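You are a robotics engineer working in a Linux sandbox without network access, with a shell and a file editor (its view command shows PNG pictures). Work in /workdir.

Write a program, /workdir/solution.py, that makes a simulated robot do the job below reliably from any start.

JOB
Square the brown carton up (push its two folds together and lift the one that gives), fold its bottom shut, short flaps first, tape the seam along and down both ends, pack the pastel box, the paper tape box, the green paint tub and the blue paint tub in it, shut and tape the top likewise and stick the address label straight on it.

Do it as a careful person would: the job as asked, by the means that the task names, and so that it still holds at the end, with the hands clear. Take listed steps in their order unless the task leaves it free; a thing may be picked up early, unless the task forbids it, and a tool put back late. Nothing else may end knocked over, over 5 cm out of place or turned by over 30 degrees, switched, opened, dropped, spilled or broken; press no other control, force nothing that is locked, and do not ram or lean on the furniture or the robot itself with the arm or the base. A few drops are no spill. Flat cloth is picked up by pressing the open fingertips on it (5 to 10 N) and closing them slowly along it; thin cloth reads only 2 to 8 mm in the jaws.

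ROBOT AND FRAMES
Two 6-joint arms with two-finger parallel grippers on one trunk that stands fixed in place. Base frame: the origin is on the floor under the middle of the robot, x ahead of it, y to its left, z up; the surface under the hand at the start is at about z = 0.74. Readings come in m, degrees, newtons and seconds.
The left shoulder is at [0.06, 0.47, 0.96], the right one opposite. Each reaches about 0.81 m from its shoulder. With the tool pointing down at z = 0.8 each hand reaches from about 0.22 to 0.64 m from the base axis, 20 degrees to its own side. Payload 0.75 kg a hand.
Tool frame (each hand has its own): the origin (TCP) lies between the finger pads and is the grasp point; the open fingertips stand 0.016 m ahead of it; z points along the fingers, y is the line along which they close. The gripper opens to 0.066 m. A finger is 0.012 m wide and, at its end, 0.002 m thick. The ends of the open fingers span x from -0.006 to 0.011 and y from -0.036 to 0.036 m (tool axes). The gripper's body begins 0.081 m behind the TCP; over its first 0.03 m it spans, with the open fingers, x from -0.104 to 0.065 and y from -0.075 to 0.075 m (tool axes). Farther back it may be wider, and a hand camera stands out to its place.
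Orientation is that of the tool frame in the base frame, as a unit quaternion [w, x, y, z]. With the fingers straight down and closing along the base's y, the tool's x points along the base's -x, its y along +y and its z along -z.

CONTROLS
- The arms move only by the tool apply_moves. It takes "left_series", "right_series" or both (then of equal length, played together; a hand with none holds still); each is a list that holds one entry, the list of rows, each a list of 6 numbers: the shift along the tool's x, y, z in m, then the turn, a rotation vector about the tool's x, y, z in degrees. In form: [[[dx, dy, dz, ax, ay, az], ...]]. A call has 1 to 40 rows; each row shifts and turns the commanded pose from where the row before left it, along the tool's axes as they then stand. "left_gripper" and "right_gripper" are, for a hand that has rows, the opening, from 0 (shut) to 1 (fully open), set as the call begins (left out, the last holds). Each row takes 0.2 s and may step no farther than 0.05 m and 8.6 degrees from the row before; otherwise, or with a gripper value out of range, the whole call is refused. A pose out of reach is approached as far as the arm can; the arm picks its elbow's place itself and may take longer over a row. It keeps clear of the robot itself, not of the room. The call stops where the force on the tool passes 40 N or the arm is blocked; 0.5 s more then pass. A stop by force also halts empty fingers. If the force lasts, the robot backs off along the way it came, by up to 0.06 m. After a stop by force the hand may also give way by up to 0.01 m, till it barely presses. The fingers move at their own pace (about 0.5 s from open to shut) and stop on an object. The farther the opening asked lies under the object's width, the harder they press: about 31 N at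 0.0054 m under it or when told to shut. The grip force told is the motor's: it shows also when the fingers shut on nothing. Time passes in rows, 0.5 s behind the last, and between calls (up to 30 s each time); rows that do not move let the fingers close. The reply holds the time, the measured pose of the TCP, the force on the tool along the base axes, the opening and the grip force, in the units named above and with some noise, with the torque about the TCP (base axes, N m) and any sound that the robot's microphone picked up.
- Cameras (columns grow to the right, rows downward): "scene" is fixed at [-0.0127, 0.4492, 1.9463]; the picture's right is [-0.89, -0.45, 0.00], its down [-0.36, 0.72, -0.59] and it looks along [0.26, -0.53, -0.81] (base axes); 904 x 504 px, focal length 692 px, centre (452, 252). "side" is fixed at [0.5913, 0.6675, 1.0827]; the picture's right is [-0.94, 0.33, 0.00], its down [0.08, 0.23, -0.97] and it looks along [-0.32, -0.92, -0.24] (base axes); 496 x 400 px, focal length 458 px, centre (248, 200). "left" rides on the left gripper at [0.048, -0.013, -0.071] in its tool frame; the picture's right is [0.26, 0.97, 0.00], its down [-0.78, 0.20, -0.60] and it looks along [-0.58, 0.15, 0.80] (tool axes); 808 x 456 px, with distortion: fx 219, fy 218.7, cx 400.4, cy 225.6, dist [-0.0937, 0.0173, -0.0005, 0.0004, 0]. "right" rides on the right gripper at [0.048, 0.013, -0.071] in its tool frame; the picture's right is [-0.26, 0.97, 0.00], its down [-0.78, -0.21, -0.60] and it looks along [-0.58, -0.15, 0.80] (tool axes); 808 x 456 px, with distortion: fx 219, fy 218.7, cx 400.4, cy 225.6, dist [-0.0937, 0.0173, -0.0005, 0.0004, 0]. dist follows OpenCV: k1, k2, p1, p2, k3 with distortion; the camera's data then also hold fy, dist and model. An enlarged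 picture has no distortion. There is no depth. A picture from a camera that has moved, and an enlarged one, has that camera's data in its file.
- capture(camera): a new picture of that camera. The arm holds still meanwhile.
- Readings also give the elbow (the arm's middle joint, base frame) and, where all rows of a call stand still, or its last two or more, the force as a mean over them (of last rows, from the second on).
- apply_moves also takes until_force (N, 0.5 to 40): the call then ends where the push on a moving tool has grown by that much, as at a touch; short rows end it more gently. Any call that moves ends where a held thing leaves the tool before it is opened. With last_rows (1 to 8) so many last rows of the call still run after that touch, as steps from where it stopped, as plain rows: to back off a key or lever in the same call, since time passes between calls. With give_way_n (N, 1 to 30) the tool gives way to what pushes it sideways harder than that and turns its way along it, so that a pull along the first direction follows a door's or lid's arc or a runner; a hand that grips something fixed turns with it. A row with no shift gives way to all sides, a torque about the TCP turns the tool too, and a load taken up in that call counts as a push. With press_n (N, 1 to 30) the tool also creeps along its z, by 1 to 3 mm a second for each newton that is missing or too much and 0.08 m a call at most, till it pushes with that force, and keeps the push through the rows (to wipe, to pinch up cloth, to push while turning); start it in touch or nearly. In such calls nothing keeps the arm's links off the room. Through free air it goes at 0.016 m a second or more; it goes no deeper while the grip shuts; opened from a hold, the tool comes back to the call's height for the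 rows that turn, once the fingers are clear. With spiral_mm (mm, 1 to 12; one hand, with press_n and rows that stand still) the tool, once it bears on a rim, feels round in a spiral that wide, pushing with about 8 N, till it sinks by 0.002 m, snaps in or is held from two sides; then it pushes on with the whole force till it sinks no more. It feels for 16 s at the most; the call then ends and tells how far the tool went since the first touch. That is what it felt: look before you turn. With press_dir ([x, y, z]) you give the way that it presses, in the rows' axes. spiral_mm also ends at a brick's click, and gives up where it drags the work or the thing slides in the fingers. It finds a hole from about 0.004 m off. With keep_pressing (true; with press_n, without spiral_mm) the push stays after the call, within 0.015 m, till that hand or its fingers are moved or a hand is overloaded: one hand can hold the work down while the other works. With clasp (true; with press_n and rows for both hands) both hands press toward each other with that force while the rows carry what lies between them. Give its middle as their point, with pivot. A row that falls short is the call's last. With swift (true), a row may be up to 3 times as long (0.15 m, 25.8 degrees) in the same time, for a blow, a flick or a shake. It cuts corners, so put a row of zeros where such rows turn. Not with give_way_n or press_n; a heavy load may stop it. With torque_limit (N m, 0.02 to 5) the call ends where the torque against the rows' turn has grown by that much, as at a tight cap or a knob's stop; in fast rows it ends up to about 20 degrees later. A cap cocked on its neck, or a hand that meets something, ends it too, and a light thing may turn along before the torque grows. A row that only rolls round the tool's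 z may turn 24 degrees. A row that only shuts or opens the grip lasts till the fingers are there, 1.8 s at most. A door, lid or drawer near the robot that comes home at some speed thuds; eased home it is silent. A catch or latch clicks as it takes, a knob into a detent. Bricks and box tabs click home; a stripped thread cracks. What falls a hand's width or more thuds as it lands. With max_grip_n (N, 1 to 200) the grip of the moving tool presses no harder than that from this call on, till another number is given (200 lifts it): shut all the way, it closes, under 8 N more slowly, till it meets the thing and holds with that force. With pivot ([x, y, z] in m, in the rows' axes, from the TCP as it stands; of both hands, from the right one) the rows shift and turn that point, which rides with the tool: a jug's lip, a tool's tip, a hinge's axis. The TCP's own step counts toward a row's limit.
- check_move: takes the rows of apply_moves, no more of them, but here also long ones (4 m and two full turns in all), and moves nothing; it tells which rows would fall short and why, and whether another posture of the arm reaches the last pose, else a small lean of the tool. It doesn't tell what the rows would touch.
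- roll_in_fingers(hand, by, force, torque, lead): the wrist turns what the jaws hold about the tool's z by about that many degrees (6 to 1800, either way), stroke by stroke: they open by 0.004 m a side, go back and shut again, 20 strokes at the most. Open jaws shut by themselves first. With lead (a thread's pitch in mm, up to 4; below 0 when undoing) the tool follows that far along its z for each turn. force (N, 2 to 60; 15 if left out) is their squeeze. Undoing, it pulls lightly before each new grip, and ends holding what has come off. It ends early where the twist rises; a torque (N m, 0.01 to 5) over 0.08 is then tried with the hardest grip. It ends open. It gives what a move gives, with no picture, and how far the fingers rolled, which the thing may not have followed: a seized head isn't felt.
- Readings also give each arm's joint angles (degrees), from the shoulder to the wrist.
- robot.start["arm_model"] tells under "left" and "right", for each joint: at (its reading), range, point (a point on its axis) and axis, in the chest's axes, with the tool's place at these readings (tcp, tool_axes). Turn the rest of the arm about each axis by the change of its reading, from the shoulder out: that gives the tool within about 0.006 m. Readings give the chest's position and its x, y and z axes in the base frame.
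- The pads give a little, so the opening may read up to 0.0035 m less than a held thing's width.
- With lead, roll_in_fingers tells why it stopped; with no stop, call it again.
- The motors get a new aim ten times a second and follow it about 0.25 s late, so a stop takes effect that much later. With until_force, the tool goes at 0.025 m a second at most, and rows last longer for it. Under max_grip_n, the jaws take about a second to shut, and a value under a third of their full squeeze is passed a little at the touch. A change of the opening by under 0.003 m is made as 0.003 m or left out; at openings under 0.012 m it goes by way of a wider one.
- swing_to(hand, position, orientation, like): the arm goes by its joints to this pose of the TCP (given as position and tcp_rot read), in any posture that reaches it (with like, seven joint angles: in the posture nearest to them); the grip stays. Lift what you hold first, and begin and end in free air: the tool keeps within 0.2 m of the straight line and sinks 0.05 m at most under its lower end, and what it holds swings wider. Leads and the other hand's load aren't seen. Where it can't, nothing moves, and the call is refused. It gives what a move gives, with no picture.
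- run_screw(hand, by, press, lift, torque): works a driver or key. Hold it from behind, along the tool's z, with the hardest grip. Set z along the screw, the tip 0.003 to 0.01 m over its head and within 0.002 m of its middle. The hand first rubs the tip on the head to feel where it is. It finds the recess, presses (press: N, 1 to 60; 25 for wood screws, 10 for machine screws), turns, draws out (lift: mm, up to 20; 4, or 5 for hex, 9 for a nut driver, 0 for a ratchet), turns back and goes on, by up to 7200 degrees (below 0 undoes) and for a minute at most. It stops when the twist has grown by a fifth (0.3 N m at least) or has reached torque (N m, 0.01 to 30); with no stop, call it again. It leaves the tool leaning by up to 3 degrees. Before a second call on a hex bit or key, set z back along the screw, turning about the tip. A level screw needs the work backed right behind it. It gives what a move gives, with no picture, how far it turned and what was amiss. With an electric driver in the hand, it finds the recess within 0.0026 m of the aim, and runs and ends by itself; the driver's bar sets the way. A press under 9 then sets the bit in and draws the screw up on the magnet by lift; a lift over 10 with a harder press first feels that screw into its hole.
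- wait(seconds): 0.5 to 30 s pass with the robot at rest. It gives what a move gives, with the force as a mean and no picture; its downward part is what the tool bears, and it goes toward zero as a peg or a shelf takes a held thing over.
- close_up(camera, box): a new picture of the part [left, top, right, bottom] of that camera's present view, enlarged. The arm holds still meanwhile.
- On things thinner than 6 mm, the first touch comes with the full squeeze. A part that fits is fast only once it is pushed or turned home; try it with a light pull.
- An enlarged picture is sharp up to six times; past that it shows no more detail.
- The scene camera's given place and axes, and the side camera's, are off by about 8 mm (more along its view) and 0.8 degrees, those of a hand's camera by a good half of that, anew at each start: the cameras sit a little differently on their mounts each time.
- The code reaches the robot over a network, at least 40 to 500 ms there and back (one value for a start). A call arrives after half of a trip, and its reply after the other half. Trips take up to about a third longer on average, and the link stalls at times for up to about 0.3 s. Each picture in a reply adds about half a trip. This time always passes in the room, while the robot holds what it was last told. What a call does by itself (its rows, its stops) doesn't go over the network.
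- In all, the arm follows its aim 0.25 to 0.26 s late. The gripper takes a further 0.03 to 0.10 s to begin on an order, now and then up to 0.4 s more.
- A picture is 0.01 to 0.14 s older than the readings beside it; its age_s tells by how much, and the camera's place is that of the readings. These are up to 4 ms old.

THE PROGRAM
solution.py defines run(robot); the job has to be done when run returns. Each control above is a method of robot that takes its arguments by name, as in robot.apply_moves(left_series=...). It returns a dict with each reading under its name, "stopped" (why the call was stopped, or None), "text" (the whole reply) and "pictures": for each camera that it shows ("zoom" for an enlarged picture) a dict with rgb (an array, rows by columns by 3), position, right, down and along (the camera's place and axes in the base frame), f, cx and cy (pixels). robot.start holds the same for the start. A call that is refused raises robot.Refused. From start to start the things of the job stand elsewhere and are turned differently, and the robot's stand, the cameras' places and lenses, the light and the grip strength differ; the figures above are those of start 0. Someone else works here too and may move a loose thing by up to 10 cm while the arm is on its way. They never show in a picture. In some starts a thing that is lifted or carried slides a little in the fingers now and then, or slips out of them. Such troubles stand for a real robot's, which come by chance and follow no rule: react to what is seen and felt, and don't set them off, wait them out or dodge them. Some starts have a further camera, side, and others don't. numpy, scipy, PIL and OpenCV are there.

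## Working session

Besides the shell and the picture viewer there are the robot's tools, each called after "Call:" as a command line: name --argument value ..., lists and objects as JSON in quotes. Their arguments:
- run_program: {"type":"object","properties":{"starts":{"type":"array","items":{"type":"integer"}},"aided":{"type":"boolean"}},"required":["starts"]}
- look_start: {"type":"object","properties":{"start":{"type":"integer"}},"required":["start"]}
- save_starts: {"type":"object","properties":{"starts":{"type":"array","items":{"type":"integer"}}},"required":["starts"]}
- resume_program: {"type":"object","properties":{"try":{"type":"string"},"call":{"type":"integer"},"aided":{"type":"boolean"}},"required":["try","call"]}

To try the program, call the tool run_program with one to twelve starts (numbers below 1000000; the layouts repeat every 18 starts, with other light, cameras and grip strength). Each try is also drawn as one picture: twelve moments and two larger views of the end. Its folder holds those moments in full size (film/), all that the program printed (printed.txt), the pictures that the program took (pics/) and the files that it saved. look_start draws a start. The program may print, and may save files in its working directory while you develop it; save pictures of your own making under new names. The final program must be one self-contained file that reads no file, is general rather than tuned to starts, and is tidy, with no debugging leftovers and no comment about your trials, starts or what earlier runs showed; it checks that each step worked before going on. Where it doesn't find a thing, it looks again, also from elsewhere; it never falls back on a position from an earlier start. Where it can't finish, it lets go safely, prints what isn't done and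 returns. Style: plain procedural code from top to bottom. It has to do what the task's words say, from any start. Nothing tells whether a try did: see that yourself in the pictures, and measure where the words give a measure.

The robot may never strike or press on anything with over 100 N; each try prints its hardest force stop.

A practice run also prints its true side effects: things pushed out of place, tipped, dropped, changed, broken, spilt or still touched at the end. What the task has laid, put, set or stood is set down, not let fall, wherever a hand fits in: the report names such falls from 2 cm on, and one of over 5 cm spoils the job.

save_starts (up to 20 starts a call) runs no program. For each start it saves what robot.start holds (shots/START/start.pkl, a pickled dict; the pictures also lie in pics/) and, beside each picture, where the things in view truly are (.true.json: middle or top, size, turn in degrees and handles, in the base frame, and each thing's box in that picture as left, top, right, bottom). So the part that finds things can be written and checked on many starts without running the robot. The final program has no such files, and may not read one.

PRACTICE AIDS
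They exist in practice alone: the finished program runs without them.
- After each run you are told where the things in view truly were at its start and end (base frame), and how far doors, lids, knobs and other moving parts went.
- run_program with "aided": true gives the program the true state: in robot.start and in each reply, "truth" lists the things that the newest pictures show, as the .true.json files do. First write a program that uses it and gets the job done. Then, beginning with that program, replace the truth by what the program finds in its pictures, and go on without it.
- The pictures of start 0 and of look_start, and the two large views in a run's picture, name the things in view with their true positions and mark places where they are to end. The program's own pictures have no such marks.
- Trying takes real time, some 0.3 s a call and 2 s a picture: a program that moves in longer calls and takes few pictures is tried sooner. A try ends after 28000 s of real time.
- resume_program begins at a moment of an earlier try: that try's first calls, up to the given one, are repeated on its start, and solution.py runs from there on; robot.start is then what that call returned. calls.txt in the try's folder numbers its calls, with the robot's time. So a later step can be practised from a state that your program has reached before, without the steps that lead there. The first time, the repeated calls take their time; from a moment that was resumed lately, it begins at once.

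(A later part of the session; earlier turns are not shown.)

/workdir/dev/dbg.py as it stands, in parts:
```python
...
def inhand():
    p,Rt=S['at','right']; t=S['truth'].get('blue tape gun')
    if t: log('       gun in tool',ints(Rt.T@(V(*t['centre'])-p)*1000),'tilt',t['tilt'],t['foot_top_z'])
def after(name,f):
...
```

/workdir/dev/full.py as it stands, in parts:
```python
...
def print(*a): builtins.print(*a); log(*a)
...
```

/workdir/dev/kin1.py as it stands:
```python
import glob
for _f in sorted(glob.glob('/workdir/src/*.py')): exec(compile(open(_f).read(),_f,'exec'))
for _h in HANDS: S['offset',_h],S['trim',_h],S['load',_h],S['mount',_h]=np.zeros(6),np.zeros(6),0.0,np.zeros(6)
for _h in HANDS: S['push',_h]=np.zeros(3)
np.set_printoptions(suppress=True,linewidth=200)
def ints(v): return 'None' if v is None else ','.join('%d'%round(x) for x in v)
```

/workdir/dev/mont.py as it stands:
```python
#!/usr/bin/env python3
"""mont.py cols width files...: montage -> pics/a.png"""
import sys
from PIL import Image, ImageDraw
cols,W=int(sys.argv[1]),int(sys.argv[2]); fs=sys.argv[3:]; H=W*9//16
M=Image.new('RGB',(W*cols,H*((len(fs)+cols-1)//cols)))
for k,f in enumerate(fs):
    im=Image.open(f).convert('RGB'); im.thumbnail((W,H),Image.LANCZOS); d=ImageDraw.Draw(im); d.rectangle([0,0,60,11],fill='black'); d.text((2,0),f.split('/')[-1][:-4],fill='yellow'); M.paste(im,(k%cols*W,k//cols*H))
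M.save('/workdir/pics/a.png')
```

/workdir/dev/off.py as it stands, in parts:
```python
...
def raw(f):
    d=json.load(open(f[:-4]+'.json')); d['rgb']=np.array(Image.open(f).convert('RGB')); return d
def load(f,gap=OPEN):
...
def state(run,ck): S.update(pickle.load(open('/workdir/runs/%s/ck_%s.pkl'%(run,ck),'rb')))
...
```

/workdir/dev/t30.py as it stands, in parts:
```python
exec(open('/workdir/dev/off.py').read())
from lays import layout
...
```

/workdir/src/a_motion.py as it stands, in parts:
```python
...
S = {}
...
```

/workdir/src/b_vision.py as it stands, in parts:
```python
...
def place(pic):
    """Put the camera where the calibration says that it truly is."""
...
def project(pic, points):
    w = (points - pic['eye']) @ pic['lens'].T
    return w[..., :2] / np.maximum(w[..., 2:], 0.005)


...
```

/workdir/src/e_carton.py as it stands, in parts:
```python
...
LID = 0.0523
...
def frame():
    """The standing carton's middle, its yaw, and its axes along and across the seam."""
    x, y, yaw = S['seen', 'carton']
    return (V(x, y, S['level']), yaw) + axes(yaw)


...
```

```bash
cd /workdir && rm -f pics/a.png; python3 -c "
import cv2
a=cv2.imread('runs/092_start57/film/09_1398s.png'); print(a.shape)
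"; python3 dev/mont.py 1 1300 runs/092_start57/film/09_1398s.png
```

```text
(400, 640, 3)
```

View /workdir/pics/a.png

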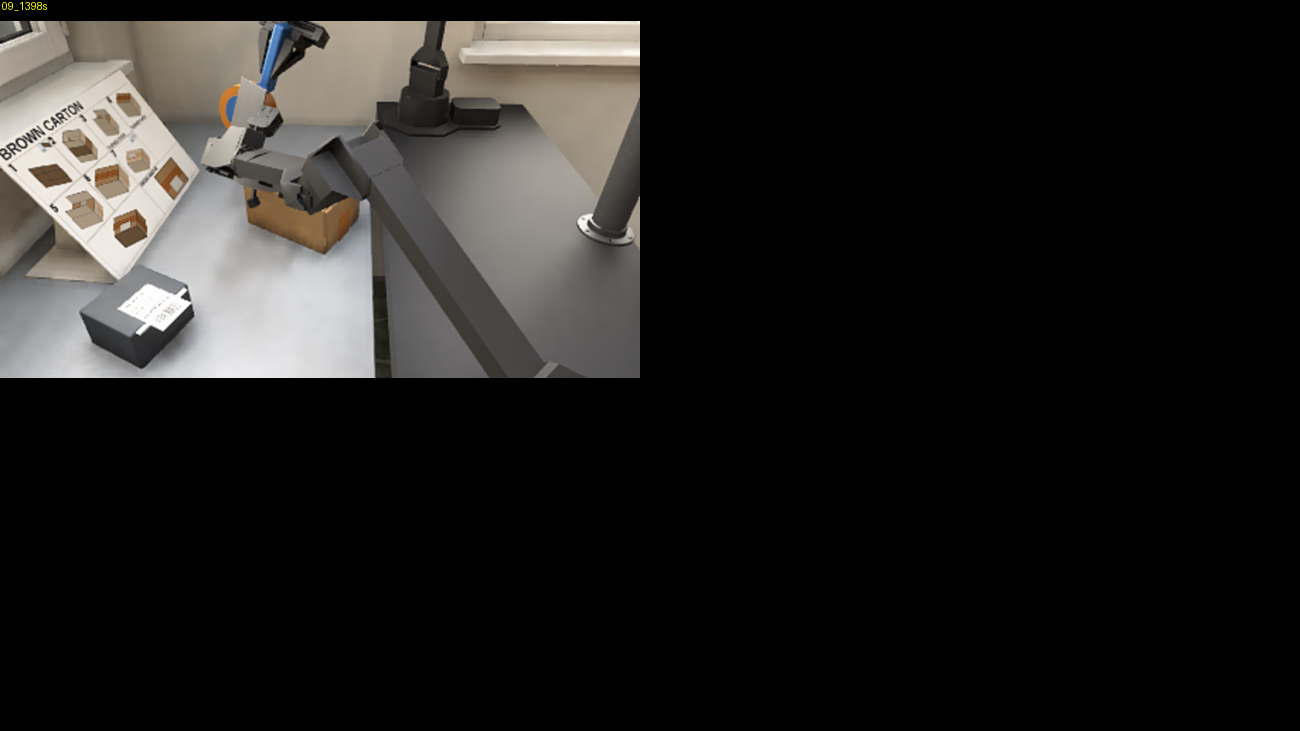

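```bash
cd /workdir && for r in runs/092_start* runs/091_start*; do echo -n "$(basename $r): "; grep -B1 -A2 "lay_tape ->\|see_hang ->" $r/log.txt | grep "fit 0.* -[56][0-9],-1\|lay_tape\|gun in tool" | sed 's/^ *[0-9]* *//; s/lay_tape ->//; s/gun in tool//; s/\[[01]\.[0-9]*, [01].[0-9]*\]//; s/fit/|/' | tr '\n' ' '; echo; done
```

```text
092_start36: | 0.76 -58,-15 -0.0 51.2  [1, 11, 1]  42,-16,57 tilt 95  | 0.77 -60,-16 -0.0 51.9  [1, 11, 2]  39,-15,56 tilt 96  
092_start38: | 0.79 -58,-17 -0.0 52.0  [1, 10, 2]  44,-15,51 tilt 93  | 0.79 -59,-17 -0.0 49.9  [2, 11, 3]  47,-16,43 tilt 91  
092_start39: | 0.78 -57,-17 -0.0 50.3  [1, 12, 2]  48,-18,47 tilt 91  | 0.72 -59,-17 -0.0 51.8  [1, 11, 3]  46,-18,51 tilt 92  
092_start44: 
092_start48: | 0.81 -57,-16 -0.0 49.6  [1, 11, 1]  48,-9,40 tilt 90  | 0.82 -58,-15 -0.0 49.6  [1, 11, 2]  48,-10,39 tilt 90  
092_start55: 
092_start57: | 0.81 -61,-15 -0.0 50.4  [2, 11, 1]  48,-20,51 tilt 94  | 0.81 -60,-16 -0.0 50.1  [1, 0, 0]  50,-16,61 tilt 96  | 0.81 -60,-16 -0.0 50.3 
092_start58: | 0.79 -57,-17 -0.0 50.4  [1, 11, 2]  44,-18,44 tilt 90  | 0.81 -58,-17 -0.0 50.7  [2, 11, 3]  45,-18,44 tilt 90  
092_start61: | 0.80 -60,-16 -0.0 50.8  [1, 11, 2]  46,-14,48 tilt 92  | 0.84 -61,-16 -0.0 54.3  [2, 10, 3]  41,-14,53 tilt 93  
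092_start69: | 0.83 -61,-16 -0.0 51.2  [1, 11, 1]  47,-6,44 tilt 92  | 0.81 -60,-17 -0.0 50.8  [1, 11, 3]  49,-9,41 tilt 90  
092_start70: | 0.78 -59,-17 -0.0 50.3  [1, 11, 1]  42,-16,55 tilt 95  | 0.76 -60,-17 -0.0 51.8  [2, 11, 2]  43,-15,53 tilt 91  
092_start87: | 0.78 -61,-17 -0.0 51.0  [1, 12, 2]  48,-8,40 tilt 90  | 0.81 -60,-17 -0.0 50.6  [2, 6, 3]  49,-9,40 tilt 90  
091_start55: | 0.81 -62,-16 -0.0 52.4  [1, 11, 1]  46,-13,52 tilt 94  | 0.81 -61,-17 -0.0 53.6  [1, 11, 1]  44,-13,53 tilt 93  | 0.81 -63,-16 -0.0 56.8  [1, 11, 1]  42,-13,55 tilt 92  | 0.82 -63,-16 -0.0 55.7  [1, 11, 1]  44,-13,55 tilt 93  | 0.65 -59,-17 -0.0 53.0  [1, 11, 2]  43,-13,50 tilt 92  
091_start57: 
091_start58: | 0.79 -58,-17 -0.0 50.5  [1, 12, 2]  45,-18,44 tilt 90  | 0.81 -58,-17 -0.0 51.3  [2, 11, 2]  44,-17,45 tilt 90  
091_start61: | 0.82 -58,-16 -0.0 51.6  [1, 11, 1]  44,-13,49 tilt 92  | 0.81 -61,-16 -0.0 52.3  [2, 11, 3]  44,-14,50 tilt 93  
091_start62: | 0.78 -58,-15 -0.0 51.0  [1, 11, 2]  44,-16,48 tilt 90  | 0.78 -59,-16 -0.0 51.9  [2, 10, 3]  42,-14,50 tilt 90  
091_start63: | 0.81 -59,-17 -0.0 52.5  [1, 11, 1]  42,-16,48 tilt 90  | 0.75 -59,-17 -0.0 53.6  [2, 10, 3]  39,-12,50 tilt 90  
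091_start64: | 0.82 -59,-15 -0.0 49.8  [1, 11, 2]  47,-17,46 tilt 90  | 0.81 -59,-15 -0.0 51.6  [2, 11, 3]  43,-17,50 tilt 90  
091_start65: | 0.79 -60,-17 -0.0 52.1  [1, 11, 1]  39,-11,54 tilt 91  | 0.80 -61,-16 -0.0 51.3  [1, 11, 3]  40,-10,52 tilt 91  
091_start66: | 0.81 -56,-17 -0.0 47.8  [1, 12, 1]  52,-7,36 tilt 91  | 0.80 -57,-16 -0.0 50.7  [2, 11, 3]  46,-11,41 tilt 90  
091_start69: 
091_start70: | 0.79 -60,-16 -0.0 52.8  [1, 11, 1]  41,-15,54 tilt 92  | 0.77 -61,-17 -0.0 51.4  [2, 11, 3]  43,-15,52 tilt 92  
091_start71: | 0.84 -58,-15 -0.0 49.5  [2, 12, 1]  48,-14,44 tilt 91  | 0.83 -58,-15 -0.0 49.0  [1, 11, 3]  49,-14,42 tilt 91  
```

```bash
cd /workdir && cat dev/off.py dev/mont.py; for s in 36 39 48 58 61 69 70 87 38; do ls runs/092_start$s/pics/*_right.png | tail -1; done
```

```text
exec(open('/workdir/dev/kin1.py').read())
import pickle,json,glob
from PIL import Image
def raw(f):
    d=json.load(open(f[:-4]+'.json')); d['rgb']=np.array(Image.open(f).convert('RGB')); return d
def load(f,gap=OPEN):
    d=raw(f); name=f[:-4].split('_')[-1]
    if name in HANDS:
        s=SIDE[name]; M=np.c_[V(0.26*s,0.97,0),V(-0.78,0.205*s,-0.6),V(-0.58,0.15*s,0.8)]; U,_,W=np.linalg.svd(M); M=U@W
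        U,_,W=np.linalg.svd(np.c_[d['right'],d['down'],d['along']]@M.T); R=U@W
        p=np.array(d['position'])-R@V(0.048,-0.013*s,-0.071); off=S['offset',name]; S['offset',name]=np.zeros(6)
        L=LIMITS.copy(); LIMITS[:,0]-=10; LIMITS[:,1]+=10; q=ik(name,p,R)
        LIMITS[:]=L; S['offset',name]=off; S['read',name]=q; S['gap',name]=gap
    return prepare(name,d)
def state(run,ck): S.update(pickle.load(open('/workdir/runs/%s/ck_%s.pkl'%(run,ck),'rb')))
_s=open('/workdir/dev/dbg.py').read(); exec(_s[_s.index('LAST=[]'):_s.index('def traced')])
#!/usr/bin/env python3
"""mont.py cols width files...: montage -> pics/a.png"""
import sys
from PIL import Image, ImageDraw
cols,W=int(sys.argv[1]),int(sys.argv[2]); fs=sys.argv[3:]; H=W*9//16
M=Image.new('RGB',(W*cols,H*((len(fs)+cols-1)//cols)))
for k,f in enumerate(fs):
    im=Image.open(f).convert('RGB'); im.thumbnail((W,H),Image.LANCZOS); d=ImageDraw.Draw(im); d.rectangle([0,0,60,11],fill='black'); d.text((2,0),f.split('/')[-1][:-4],fill='yellow'); M.paste(im,(k%cols*W,k//cols*H))
M.save('/workdir/pics/a.png')
runs/092_start36/pics/688_right.png
runs/092_start39/pics/657_right.png
runs/092_start48/pics/679_right.png
runs/092_start58/pics/603_right.png
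runs/092_start61/pics/687_right.png
runs/092_start69/pics/773_right.png
runs/092_start70/pics/652_right.png
runs/092_start87/pics/729_right.png
runs/092_start38/pics/674_right.png
```

```bash
cd /workdir && cat > dev/lids.py <<'EOF'
import sys
exec(open('/workdir/dev/off.py').read())
ims=[]
for run in sys.argv[1:]:
    try: state(run,'12')
    except Exception: state(run,'11')
    f=sorted(glob.glob('/workdir/runs/%s/pics/*_right.png'%run))[-1]
    pic=load(f); c,yaw,u,v=frame()
    a,b=np.meshgrid(np.arange(-0.12,0.12,0.0006),np.arange(-0.085,0.085,0.0006))
    im=np.clip(cv2.remap(pic['rgb'],np.float32(project(pic,c+LID*Z+a[...,None]*u-b[...,None]*v)),None,cv2.INTER_LINEAR),0,255).astype(np.uint8).copy()
    cv2.putText(im,run,(2,12),0,0.45,(255,0,0),1); ims.append(im)
while len(ims)%3: ims.append(0*ims[0])
cv2.imwrite('/workdir/pics/a.png',np.vstack([np.hstack(ims[k:k+3]) for k in range(0,len(ims),3)])[...,::-1])
EOF
rm -f pics/a.png; python3 dev/lids.py 092_start{36,39,48,58,61,69,70,87} 091_start65
```

```text
(no output)
```

View /workdir/pics/a.png

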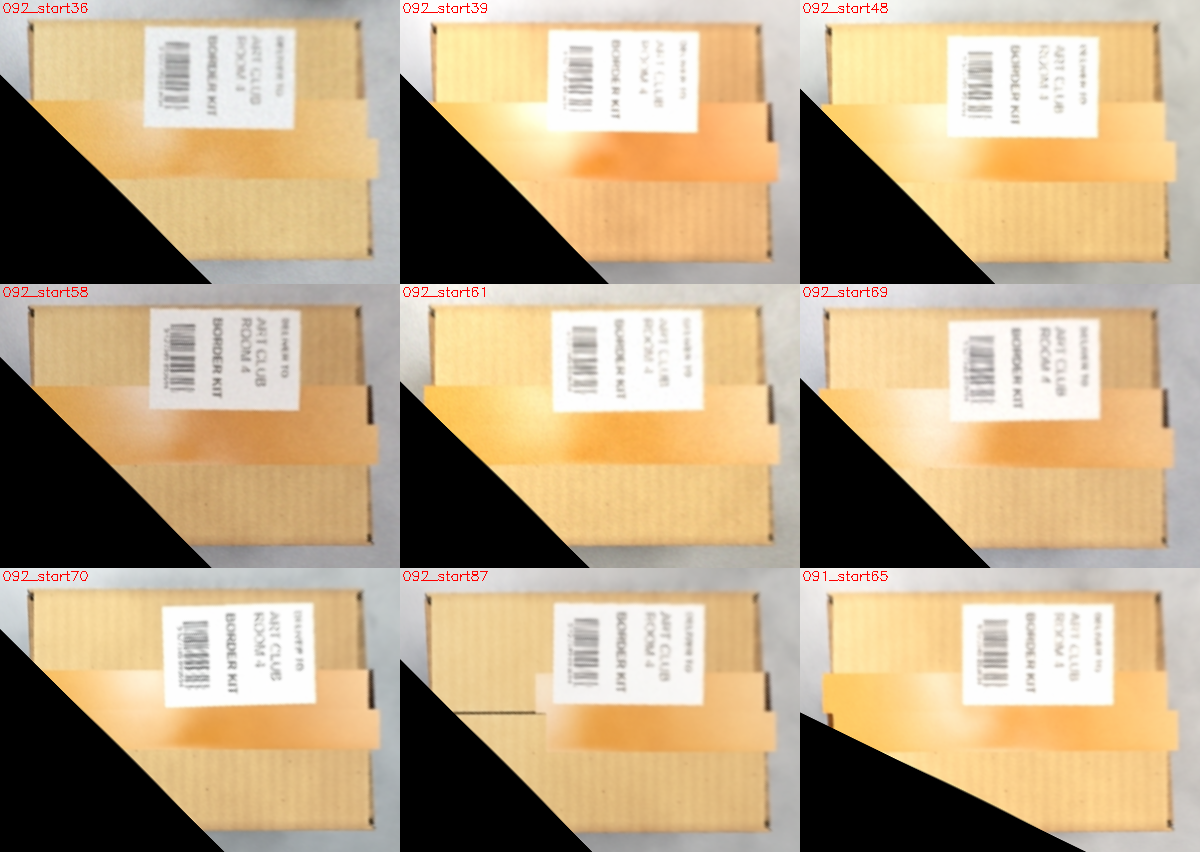

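```bash
cd /workdir
grep -l "  roll " runs/*/log.txt | tr '\n' ' '; for r in $(grep -l "  roll " runs/*/log.txt | tail -3); do echo $r; grep "  roll " $r | cut -c1-150 | head -24; done
```

```text
runs/048_start7/log.txt runs/084_start7/log.txt runs/085_start7/log.txt runs/088_start46/log.txt runs/089_start45/log.txt runs/085_start7/log.txt
 510    roll 88,-60,110 rip lag 8,-4,2 g 22.0
 511    roll 88,-52,110 rip lag 8,-4,0 g 22.0
 512    roll 88,-44,110  lag 8,-4,1 g 22.0
 513    roll 88,-36,110 snap rip lag 8,-4,-1 g 22.0
 514    roll 88,-28,110 rip lag 8,-4,1 g 22.0
 515    roll 88,-20,110  lag 7,-5,1 g 22.0
 516    roll 88,-12,110  lag 7,-4,3 g 22.0
 517    roll 88,-5,110 rip lag 7,-4,0 g 22.0
 518    roll 88,12,92  lag -1,-1,3 g 21.7
 519    roll 40,12,82 rip rip rip lag 0,-2,1 g 21.7
 529    roll -95,12,50 rip rip rip rip rip rip rip lag 1,-2,-1 g 21.7
 530    roll -103,12,49  lag 1,-2,-1 g 21.7
 531    roll -110,11,48  lag -2,-3,-4 g 21.7
 532    roll -112,-15,36  lag -1,-2,-1 g 21.7
 533    roll -106,-20,36  lag -3,-3,-1 g 22.0
 534    roll -102,-20,36 rip lag -5,-4,-1 g 22.0
 535    roll -102,-25,36 rip lag -4,-4,-2 g 22.0
 536    roll -102,-30,36  lag -4,-4,-2 g 22.0
 537    roll -102,-35,36  lag -4,-3,-2 g 22.0
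 538    roll -102,-40,36 snap rip lag -3,-4,-3 g 22.0
 539    roll -102,-45,36  lag -3,-4,-3 g 22.0
 540    roll -102,-45,39  lag -3,-3,-1 g 22.0
 541    roll -102,-45,42 snap lag -2,-3,-1 g 22.0
 542    roll -150,-40,42  lag 2,-2,-2 g 22.0
runs/088_start46/log.txt
 275    roll 88,-25,110  lag 7,-3,-4 g 22.4 F 4,1,-6 tool 37,-25,49 roller 106,-5,-36 box 2,7,0
 276    roll 82,-25,110 rip lag 7,-3,0 g 23.0 F -2,-1,-8 tool 37,-27,48 roller 103,-5,-34 box 2,7,0
 277    roll 88,12,92 rip lag 1,-1,6 g 21.9 F -1,-2,-1 tool 40,-21,52 roller 94,1,12 box 2,7,0
 278    roll 40,12,82 rip rip lag 0,-3,5 g 21.9 F 1,-1,2 tool 41,-22,52 roller 48,-2,12 box 2,7,0
 287    roll -108,11,48 rip rip rip rip rip rip rip rip rip lag 2,-3,-2 g 21.9 F -1,4,4 tool 42,-23,52 roller -96,-6,10 box 2,5,0
 288    roll -112,-15,36  lag -3,-4,-5 g 21.9 F -7,4,-5 tool 44,-18,54 roller -111,-6,-28 box 2,5,0
 289    roll -106,-18,36  lag -2,-4,-5 g 22.7 F -5,5,-4 tool 43,-16,56 roller -105,-3,-34 box 2,5,0
 290    roll -105,-50,36  lag -1,-5,-5 g 22.7 F 2,-2,-7 tool 42,-15,57 roller -104,-4,-67 box 2,5,0
 291    roll -106,-50,44  lag -4,-4,-4 g 22.7 F -4,-2,-6 tool 42,-15,56 roller -109,-1,-65 box 2,4,0
 292    roll -106,-50,52  lag -7,-4,-2 g 22.7 F -7,0,-4 tool 44,-17,54 roller -116,-2,-63 box 4,3,0
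 293    roll -106,-50,60  lag -9,-2,3 g 23.0 F -9,4,1 tool 44,-17,53 roller -122,2,-57 box 5,2,0
 294    roll -150,-40,60  lag -1,-3,-3 g 22.7 F 0,-3,-7 tool 42,-17,56 roller -151,-1,-52 box 5,2,0
runs/089_start45/log.txt
 276    roll 88,-25,110  lag 6,-3,-2 g 22.4 F 13,8,0 tool 38,-21,40 roller 106,-8,-35 box -3,7,2
 277    roll 82,-25,110  lag 6,-3,-4 g 22.8 F 10,5,-2 tool 37,-22,40 roller 103,-8,-37 box -4,7,3
 278    roll 76,-25,110 rip lag 8,-4,-3 g 23.2 F 18,9,2 tool 38,-22,40 roller 101,-8,-38 box -4,6,3
 279    roll 88,12,92 rip lag 2,-2,6 g 22.0 F 1,-2,-3 tool 39,-19,41 roller 98,-5,13 box -1,8,1
 280    roll 40,12,82 rip rip rip lag 0,-2,3 g 21.6 F 5,4,10 tool 39,-17,41 roller 45,-7,12 box -1,8,0
 289    roll -108,11,48 rip rip rip rip rip rip rip rip lag -2,-2,-5 g 22.0 F 2,0,-1 tool 39,-19,41 roller -101,-5,10 box 0,4,0
 290    roll -112,-15,36  lag -5,-3,-7 g 22.0 F -7,6,-4 tool 39,-16,42 roller -114,-5,-24 box 0,4,0
 291    roll -106,-18,36  lag -6,-3,-7 g 22.0 F -5,2,-5 tool 40,-15,42 roller -110,-4,-30 box 0,4,0
 292    roll -102,-18,36  lag -5,-3,-7 g 22.8 F -3,0,-7 tool 40,-13,43 roller -106,-4,-32 box 0,4,0
 293    roll -101,-50,36  lag -5,-4,-6 g 22.8 F -3,2,-7 tool 40,-12,44 roller -105,-5,-64 box 0,4,0
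 294    roll -102,-50,44  lag -6,-2,-6 g 22.8 F -1,-1,-6 tool 41,-13,43 roller -106,-4,-62 box 0,4,0
 295    roll -102,-50,52  lag -8,0,-3 g 22.8 F -9,5,-1 tool 41,-12,42 roller -113,-1,-60 box 1,4,0
 296    roll -102,-50,60  lag -12,0,0 g 22.8 F -8,1,-1 tool 42,-12,41 roller -120,1,-57 box 2,3,0
 297    roll -150,-40,60  lag -3,-1,-4 g 22.8 F 2,-3,-6 tool 40,-13,44 roller -154,-1,-50 box 2,3,0
```

```bash
cd /workdir && cat > dev/tails.py <<'EOF'
import sys
exec(open('/workdir/dev/off.py').read())
rows=[]
for run in sys.argv[1:]:
    fs=sorted(glob.glob('/workdir/runs/%s/pics/*_zoom.png'%run)); ims=[]
    for f,ck in ((fs[0],'6'),(fs[-1],'12')):
        try: state(run,ck)
        except Exception: continue
        d=raw(f); mount=S['mount','scene']
        K=np.array([[d['f'],0,d['cx']],[0,d['f'],d['cy']],[0,0,1]]); pic=dict(name='scene',K=K,told=(np.array(d['position']),np.c_[d['right'],d['down'],d['along']])); place(pic)
        c,yaw,u,v=frame()
        a,b=np.meshgrid(np.arange(-0.075,0.075,0.001),np.arange(-0.02,0.11,0.001))
        im=cv2.remap(d['rgb'],np.float32(project(pic,c+LID*Z-0.1036*u-a[...,None]*v-b[...,None]*Z)),None,cv2.INTER_LINEAR).astype(np.float32)
        im=np.clip(im*200/np.percentile(im[40:110,10:140,0],60),0,255).astype(np.uint8).copy()
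        for k in range(11): cv2.line(im,(0,20+10*k),(8 if k%5 else 20,20+10*k),(255,0,0),1)
        cv2.putText(im,run[:3]+' '+run[9:]+' '+ck,(2,12),0,0.4,(255,0,0),1); ims.append(im)
    rows+=ims+[0*rows[0] if rows else 0*ims[0]]*(2-len(ims))
while len(rows)%8: rows.append(0*rows[0])
cv2.imwrite('/workdir/pics/a.png',np.vstack([np.hstack(rows[k:k+8]) for k in range(0,len(rows),8)])[...,::-1])
EOF
rm -f pics/a.png; python3 dev/tails.py 092_start{36,39,48,58,61,69,70,87} 091_start{62,63,64,65,66,70,71,55}
```

```text
(no output)
```

View /workdir/pics/a.png

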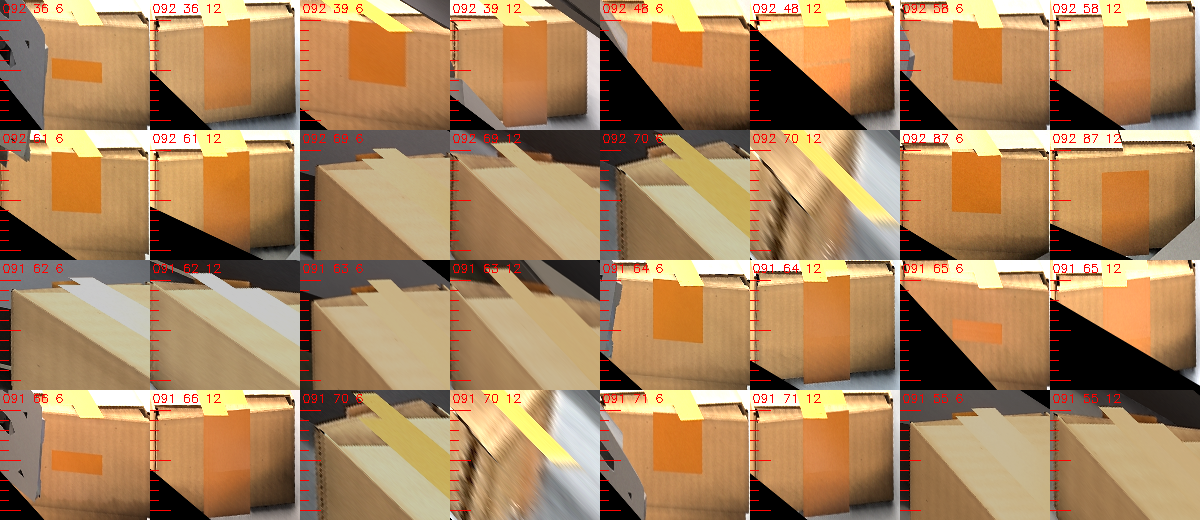

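```bash
cd /workdir; for r in 092_start{36,39,48,58,61,69,70,87} 091_start{62,63,64,65,66,70,71,55}; do echo -n "$r: "; grep "heard\|lay_tape ->" runs/$r/log.txt | sed 's/>> apply_moves *heard://; s/lay_tape ->//; s/, /,/g' | tr -s ' ' | tr '\n' ';' | cut -c1-330; echo; done
```

```text
092_start36:  330 snap,rip; 343 snap,rip; 349 snap; 352 [1,11,1]; 548 snap,rip; 563 snap,rip; 568 snap; 571 [1,11,2];

092_start39:  314 snap; 317 [1,12,2]; 517 snap,rip; 534 rip,snap,rip; 535 snap; 540 [1,11,3];

092_start48:  337 snap; 342 [1,11,1]; 539 snap,rip,rip,rip; 550 snap,rip; 551 snap; 556 [1,11,2];

092_start58:  273 snap; 278 [1,11,2]; 467 rip,snap,rip; 481 rip,snap,rip; 482 snap; 487 [2,11,3];

092_start61:  319 snap; 322 [1,11,2]; 541 rip,snap,rip; 557 rip,snap,rip; 558 snap; 563 [2,10,3];

092_start69:  419 snap; 422 [1,11,1]; 646 rip,snap,rip; 647 snap; 652 [1,11,3];

092_start70:  301 snap; 304 [1,11,1]; 506 rip,snap,rip; 525 snap,rip; 530 snap; 533 [2,11,2];

092_start87:  123 >> apply_moves stopped in row 8 (left hand): the held thing left the tool; the commanded pose is now the measured o heard: thud; 380 snap; 385 [1,12,2]; 585 rip,snap,rip; 597 snap; 599 rip,snap,rip; 600 snap; 605 [2,6,3];

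091_start62:  305 snap; 308 [1,11,2]; 519 rip,snap,rip; 534 rip,snap,rip; 535 snap; 540 [2,10,3];

091_start63:  295 snap; 300 [1,11,1]; 503 rip,snap,rip; 521 rip,snap,rip; 522 snap; 527 [2,10,3];

091_start64:  313 snap; 316 [1,11,2]; 520 rip,snap,rip; 535 rip,snap,rip; 536 snap; 541 [2,11,3];

091_start65:  295 snap,rip; 301 snap; 304 [1,11,1]; 509 snap,rip,rip,rip; 525 rip,snap,rip; 526 snap; 531 [1,11,3];

091_start66:  345 snap,rip; 346 snap; 354 [1,12,1]; 576 rip,snap,rip; 594 rip,snap,rip; 595 snap; 600 [2,11,3];

091_start70:  138 >> apply_moves stopped in row 8 (right hand): the held thing left the tool; the commanded pose is now the measured heard: thud; 364 snap; 367 [1,11,1]; 575 rip,snap,rip; 593 rip,snap,rip; 594 snap; 599 [2,11,3];

091_start71:  313 snap; 316 [2,12,1]; 523 snap,rip,rip; 538 rip,snap,rip; 539 snap; 544 [1,11,3];

091_start55:  385 snap; 388 [1,11,1]; 443 snap; 446 [1,11,1]; 499 snap; 502 [1,11,1]; 563 snap; 566 [1,11,1]; 784 snap,rip; 789 snap; 792 [1,11,2];
```

```bash
cd /workdir && awk 'NR>=312 && NR<=353 {printf "%d:%.1f ", $1, $2-t} {t=$2}' runs/092_start36/calls.txt; echo; awk 'NR>=523 && NR<=564 {printf "%d:%.1f ", $1, $2-t} {t=$2}' runs/092_start57/calls.txt; echo;  awk 'NR>=572 && NR<=605 {printf "%d:%.1f ", $1, $2-t} {t=$2}' runs/092_start87/calls.txt; echo; sed -n '/ 12[0-9] /p' runs/092_start87/log.txt | cut -c1-200; grep -A6 " 138 >>" runs/091_start70/log.txt | cut -c1-200
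```

```text
312:0.2 313:0.2 314:3.9 315:1.4 316:1.5 317:1.5 318:1.4 319:3.4 320:2.0 321:2.1 322:5.1 323:4.8 324:4.7 325:1.5 326:1.4 327:1.5 328:1.5 329:4.1 330:6.8 331:4.7 332:3.0 333:2.1 334:5.7 335:1.5 336:3.2 337:2.1 338:2.1 339:6.5 340:6.4 341:6.1 342:1.7 343:1.4 344:2.7 345:2.5 346:2.5 347:2.4 348:3.3 349:2.6 350:3.0 351:1.9 352:3.7 353:6.3 
523:3.9 524:1.4 525:1.5 526:1.4 527:1.5 528:3.4 529:2.1 530:2.1 531:2.0 532:8.1 533:4.6 534:4.1 535:4.1 536:4.1 537:7.1 538:4.6 539:3.1 540:2.0 541:5.7 542:1.4 543:3.3 544:2.0 545:2.1 546:6.7 547:6.5 548:6.0 549:1.7 550:1.4 551:1.7 552:1.4 553:1.5 554:1.4 555:1.5 556:2.6 557:2.5 558:2.4 559:2.5 560:4.2 561:2.5 562:3.0 563:1.9 564:3.7 
572:1.8 573:0.1 574:1.6 575:0.1 576:0.2 577:3.7 578:1.4 579:3.2 580:2.0 581:2.0 582:7.2 583:4.6 584:1.4 585:4.0 586:6.8 587:4.6 588:3.0 589:2.0 590:5.8 591:1.4 592:3.2 593:1.9 594:2.0 595:6.6 596:6.4 597:6.0 598:1.6 599:2.6 600:2.4 601:3.2 602:2.4 603:3.0 604:1.8 605:4.0 
 123 >> apply_moves stopped in row 8 (left hand): the held thing left the tool; the commanded pose is now the measured o heard: thud
 127 !! grasp ['left', 'pastel box', 0] False
 138 >> apply_moves stopped in row 8 (right hand): the held thing left the tool; the commanded pose is now the measured  heard: thud
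 142 !! grasp ['right', 'pastel box', 0] False
       T pastel box 396,3,750 yaw 39.0 tilt 0 [0.74, 0.76]
MARK 2 163 t 343
== 2 square the carton up
 168   fit 0.96 374,-220 -74.8 1.9
 168 find_lying -> [[0.374, -0.22, 0.74], -74.808, 1.928]
```

```bash
cd /workdir && python3 - <<'EOF'
import pickle,json,glob
d=json.load(open(glob.glob('shots/7/pics/*scene.true.json')[0]))
d=d if isinstance(d,list) else d.get('things',d)
for t in d:
    if 'gun' in t['name'] or 'label' in t['name'] or 'tape' in t['name']: print(t)
print([t['name'] for t in d])
s=pickle.load(open('runs/092_start57/ck_10.pkl','rb'))
print(s['truth'].get('blue tape gun'))
for r in ('57','36','87','70','48','58','39','61','69','38'):
    s=pickle.load(open('runs/092_start%s/ck_10.pkl'%r,'rb')); print(r,s['offset','right'].round(1),s['trim','right'].round(1),s['mount','right'].round(1))
EOF
cat dev/sq.py | head -30
```

```text
{'name': 'paper tape box', 'centre': [0.4, 0.196, 0.755], 'size': [0.085, 0.048, 0.03], 'yaw': -26.0, 'tilt': 0, 'foot_top_z': [0.74, 0.77], 'box': [232, 349, 284, 425]}
{'name': 'address label', 'centre': [0.535, 0.093, 0.815], 'size': [0.06, 0.09, 0.0], 'yaw': -66.0, 'tilt': 0, 'foot_top_z': [0.814, 0.816], 'box': [237, 239, 292, 283]}
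{'name': 'blue tape gun', 'centre': [0.437, -0.494, 0.769], 'size': [0.307, 0.125, 0.058], 'yaw': 4.0, 'tilt': 0, 'foot_top_z': [0.74, 0.798], 'handles': [[0.345, -0.518, 0.769]], 'box': [506, 82, 646, 171]}
['brown carton', 'pastel box', 'brown carton inside', 'paper tape box', 'green paint tub', 'blue paint tub', 'address label', 'brown carton back wall', 'brown carton back top flap', 'brown carton back bottom flap', 'brown carton front top flap', 'brown carton left wall', 'brown carton front bottom flap', 'brown carton left top flap', 'blue tape gun', 'brown carton left bottom flap']
None
57 [-0.6 -0.2  0.2  1.6  1.3  2.9] [ 0.1 -0.3 -0.1 -0.1 -0.2 -0.1] [-0.1 -0.   0.1  3.   0.2  6. ]
36 [-1.   0.1  0.2  1.3  2.1 -0. ] [ 0.   0.2 -0.2 -0.4 -0.2  0.1] [-0.2 -0.3  0.  -1.5 -3.6  2.1]
87 [ 1.  -0.1  0.1 -0.9 -3.3 -0.7] [ 0.  -1.  -0.1 -0.2  0.1  0.5] [-0.1 -0.1  0.   5.  -1.8 -0.4]
70 [-0.1  0.   0.2 -0.2  1.3  1. ] [ 0.1 -0.2 -0.1 -0.2 -0.3  0.3] [ 0.4 -0.6  0.  -6.3 -2.7  0.2]
48 [-0.3 -0.4 -0.   0.6 -1.2 -1.3] [ 0.1  0.  -0.2 -0.1 -0.3  0.2] [-0.4 -0.4 -0.1  2.7  2.9 -1.7]
58 [-0.6 -0.5  0.8  1.8 -0.6 -3.5] [-0.1  0.1 -0.1 -0.1  0.1 -0. ] [-0.1  0.2 -0.  -2.4 -4.7  4.3]
39 [-0.5 -0.   0.   1.6  1.3  4.4] [ 0.3  0.3  0.   0.7 -0.1 -0.5] [ 0.  -0.   0.1 -1.6  1.6  1. ]
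61 [-0.8  0.1  0.1  2.4  0.1 -2.8] [ 0.1  0.1 -0.1 -0.  -0.2 -0.1] [-0.3  0.  -0.   5.1 -1.9 -3.9]
69 [ 1.2 -0.2  0.2 -0.9 -3.4 -0.7] [ 0.1 -0.3  0.1  0.  -0.4 -0.1] [ 0.1 -0.2  0.   6.6 -0.1 -4.7]
38 [ 1.   0.   0.2 -0.9 -0.5  1.4] [-0.1  0.  -0.4 -0.5 -0.2  0.4] [-0.4 -0.4  0.  -1.3 -3.8 -6.8]
traced('see_carton','lay_tape','see_hang','fold_long','find_lying')
def loud(name,bad):
    g=globals()[name]
    def w(*a,**k):
        r=g(*a,**k)
        if bad(r): log('%4d'%S['n'],'!!',name,[x for x in a if isinstance(x,(str,int))],r); tell_of(*[x for x in a if isinstance(x,str) and len(x)>6]) if any(isinstance(x,str) and len(x)>6 for x in a) else 0
        return r
    globals()[name]=w
for _n in('grasp','find','lower_in','find_gun'): loud(_n,lambda r:not r)
_w=wait
def wait(t):
    _w(t)
    if t==20 and S['gap','left']<0.03 and S['gap','left']>0.008: log('       pinch',*['%s g %.1f lag %s'%(h[0],S['gap',h]*1000,ints(lag(h)*1000)) for h in HANDS])
after('fold_short',lambda r:tell('short'))
after('fold_long',lambda r,*a:tell('long'))
after('push_folds',lambda r,*a:tell('pushed'))
after('lay_tape',lambda r:(tell('taped'),inhand()))
after('lay_gun',lambda r:tell_of('gun'))
after('lower_in',lambda r,n:inbox(n))
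after('take_label',lambda r:lab('off'))
after('see_hang',lambda r:overlay('g') if not r else 0)
after('see_carton',lambda r,*a:overlay('c') if S['fit'][1]<0.56 else 0)
_pf=push_folds; _mv=move
def push_folds(c,yaw,*a):
    global move
    def move(w,**k):
        r=_mv(w,**k)
        if np.linalg.norm(S['push','left'])>0.1 or k.get('step')==0.003: log('%4d    push %.0f'%(S['n'],np.linalg.norm(S['push','left'])),*['%s z %d lag %s F %s'%(h[0],S['at',h][0][2]*1000,ints(lag(h)*1000),ints(S['force',h])) for h in HANDS])
        return r
    _pf(c,yaw,*a); move=_mv
```

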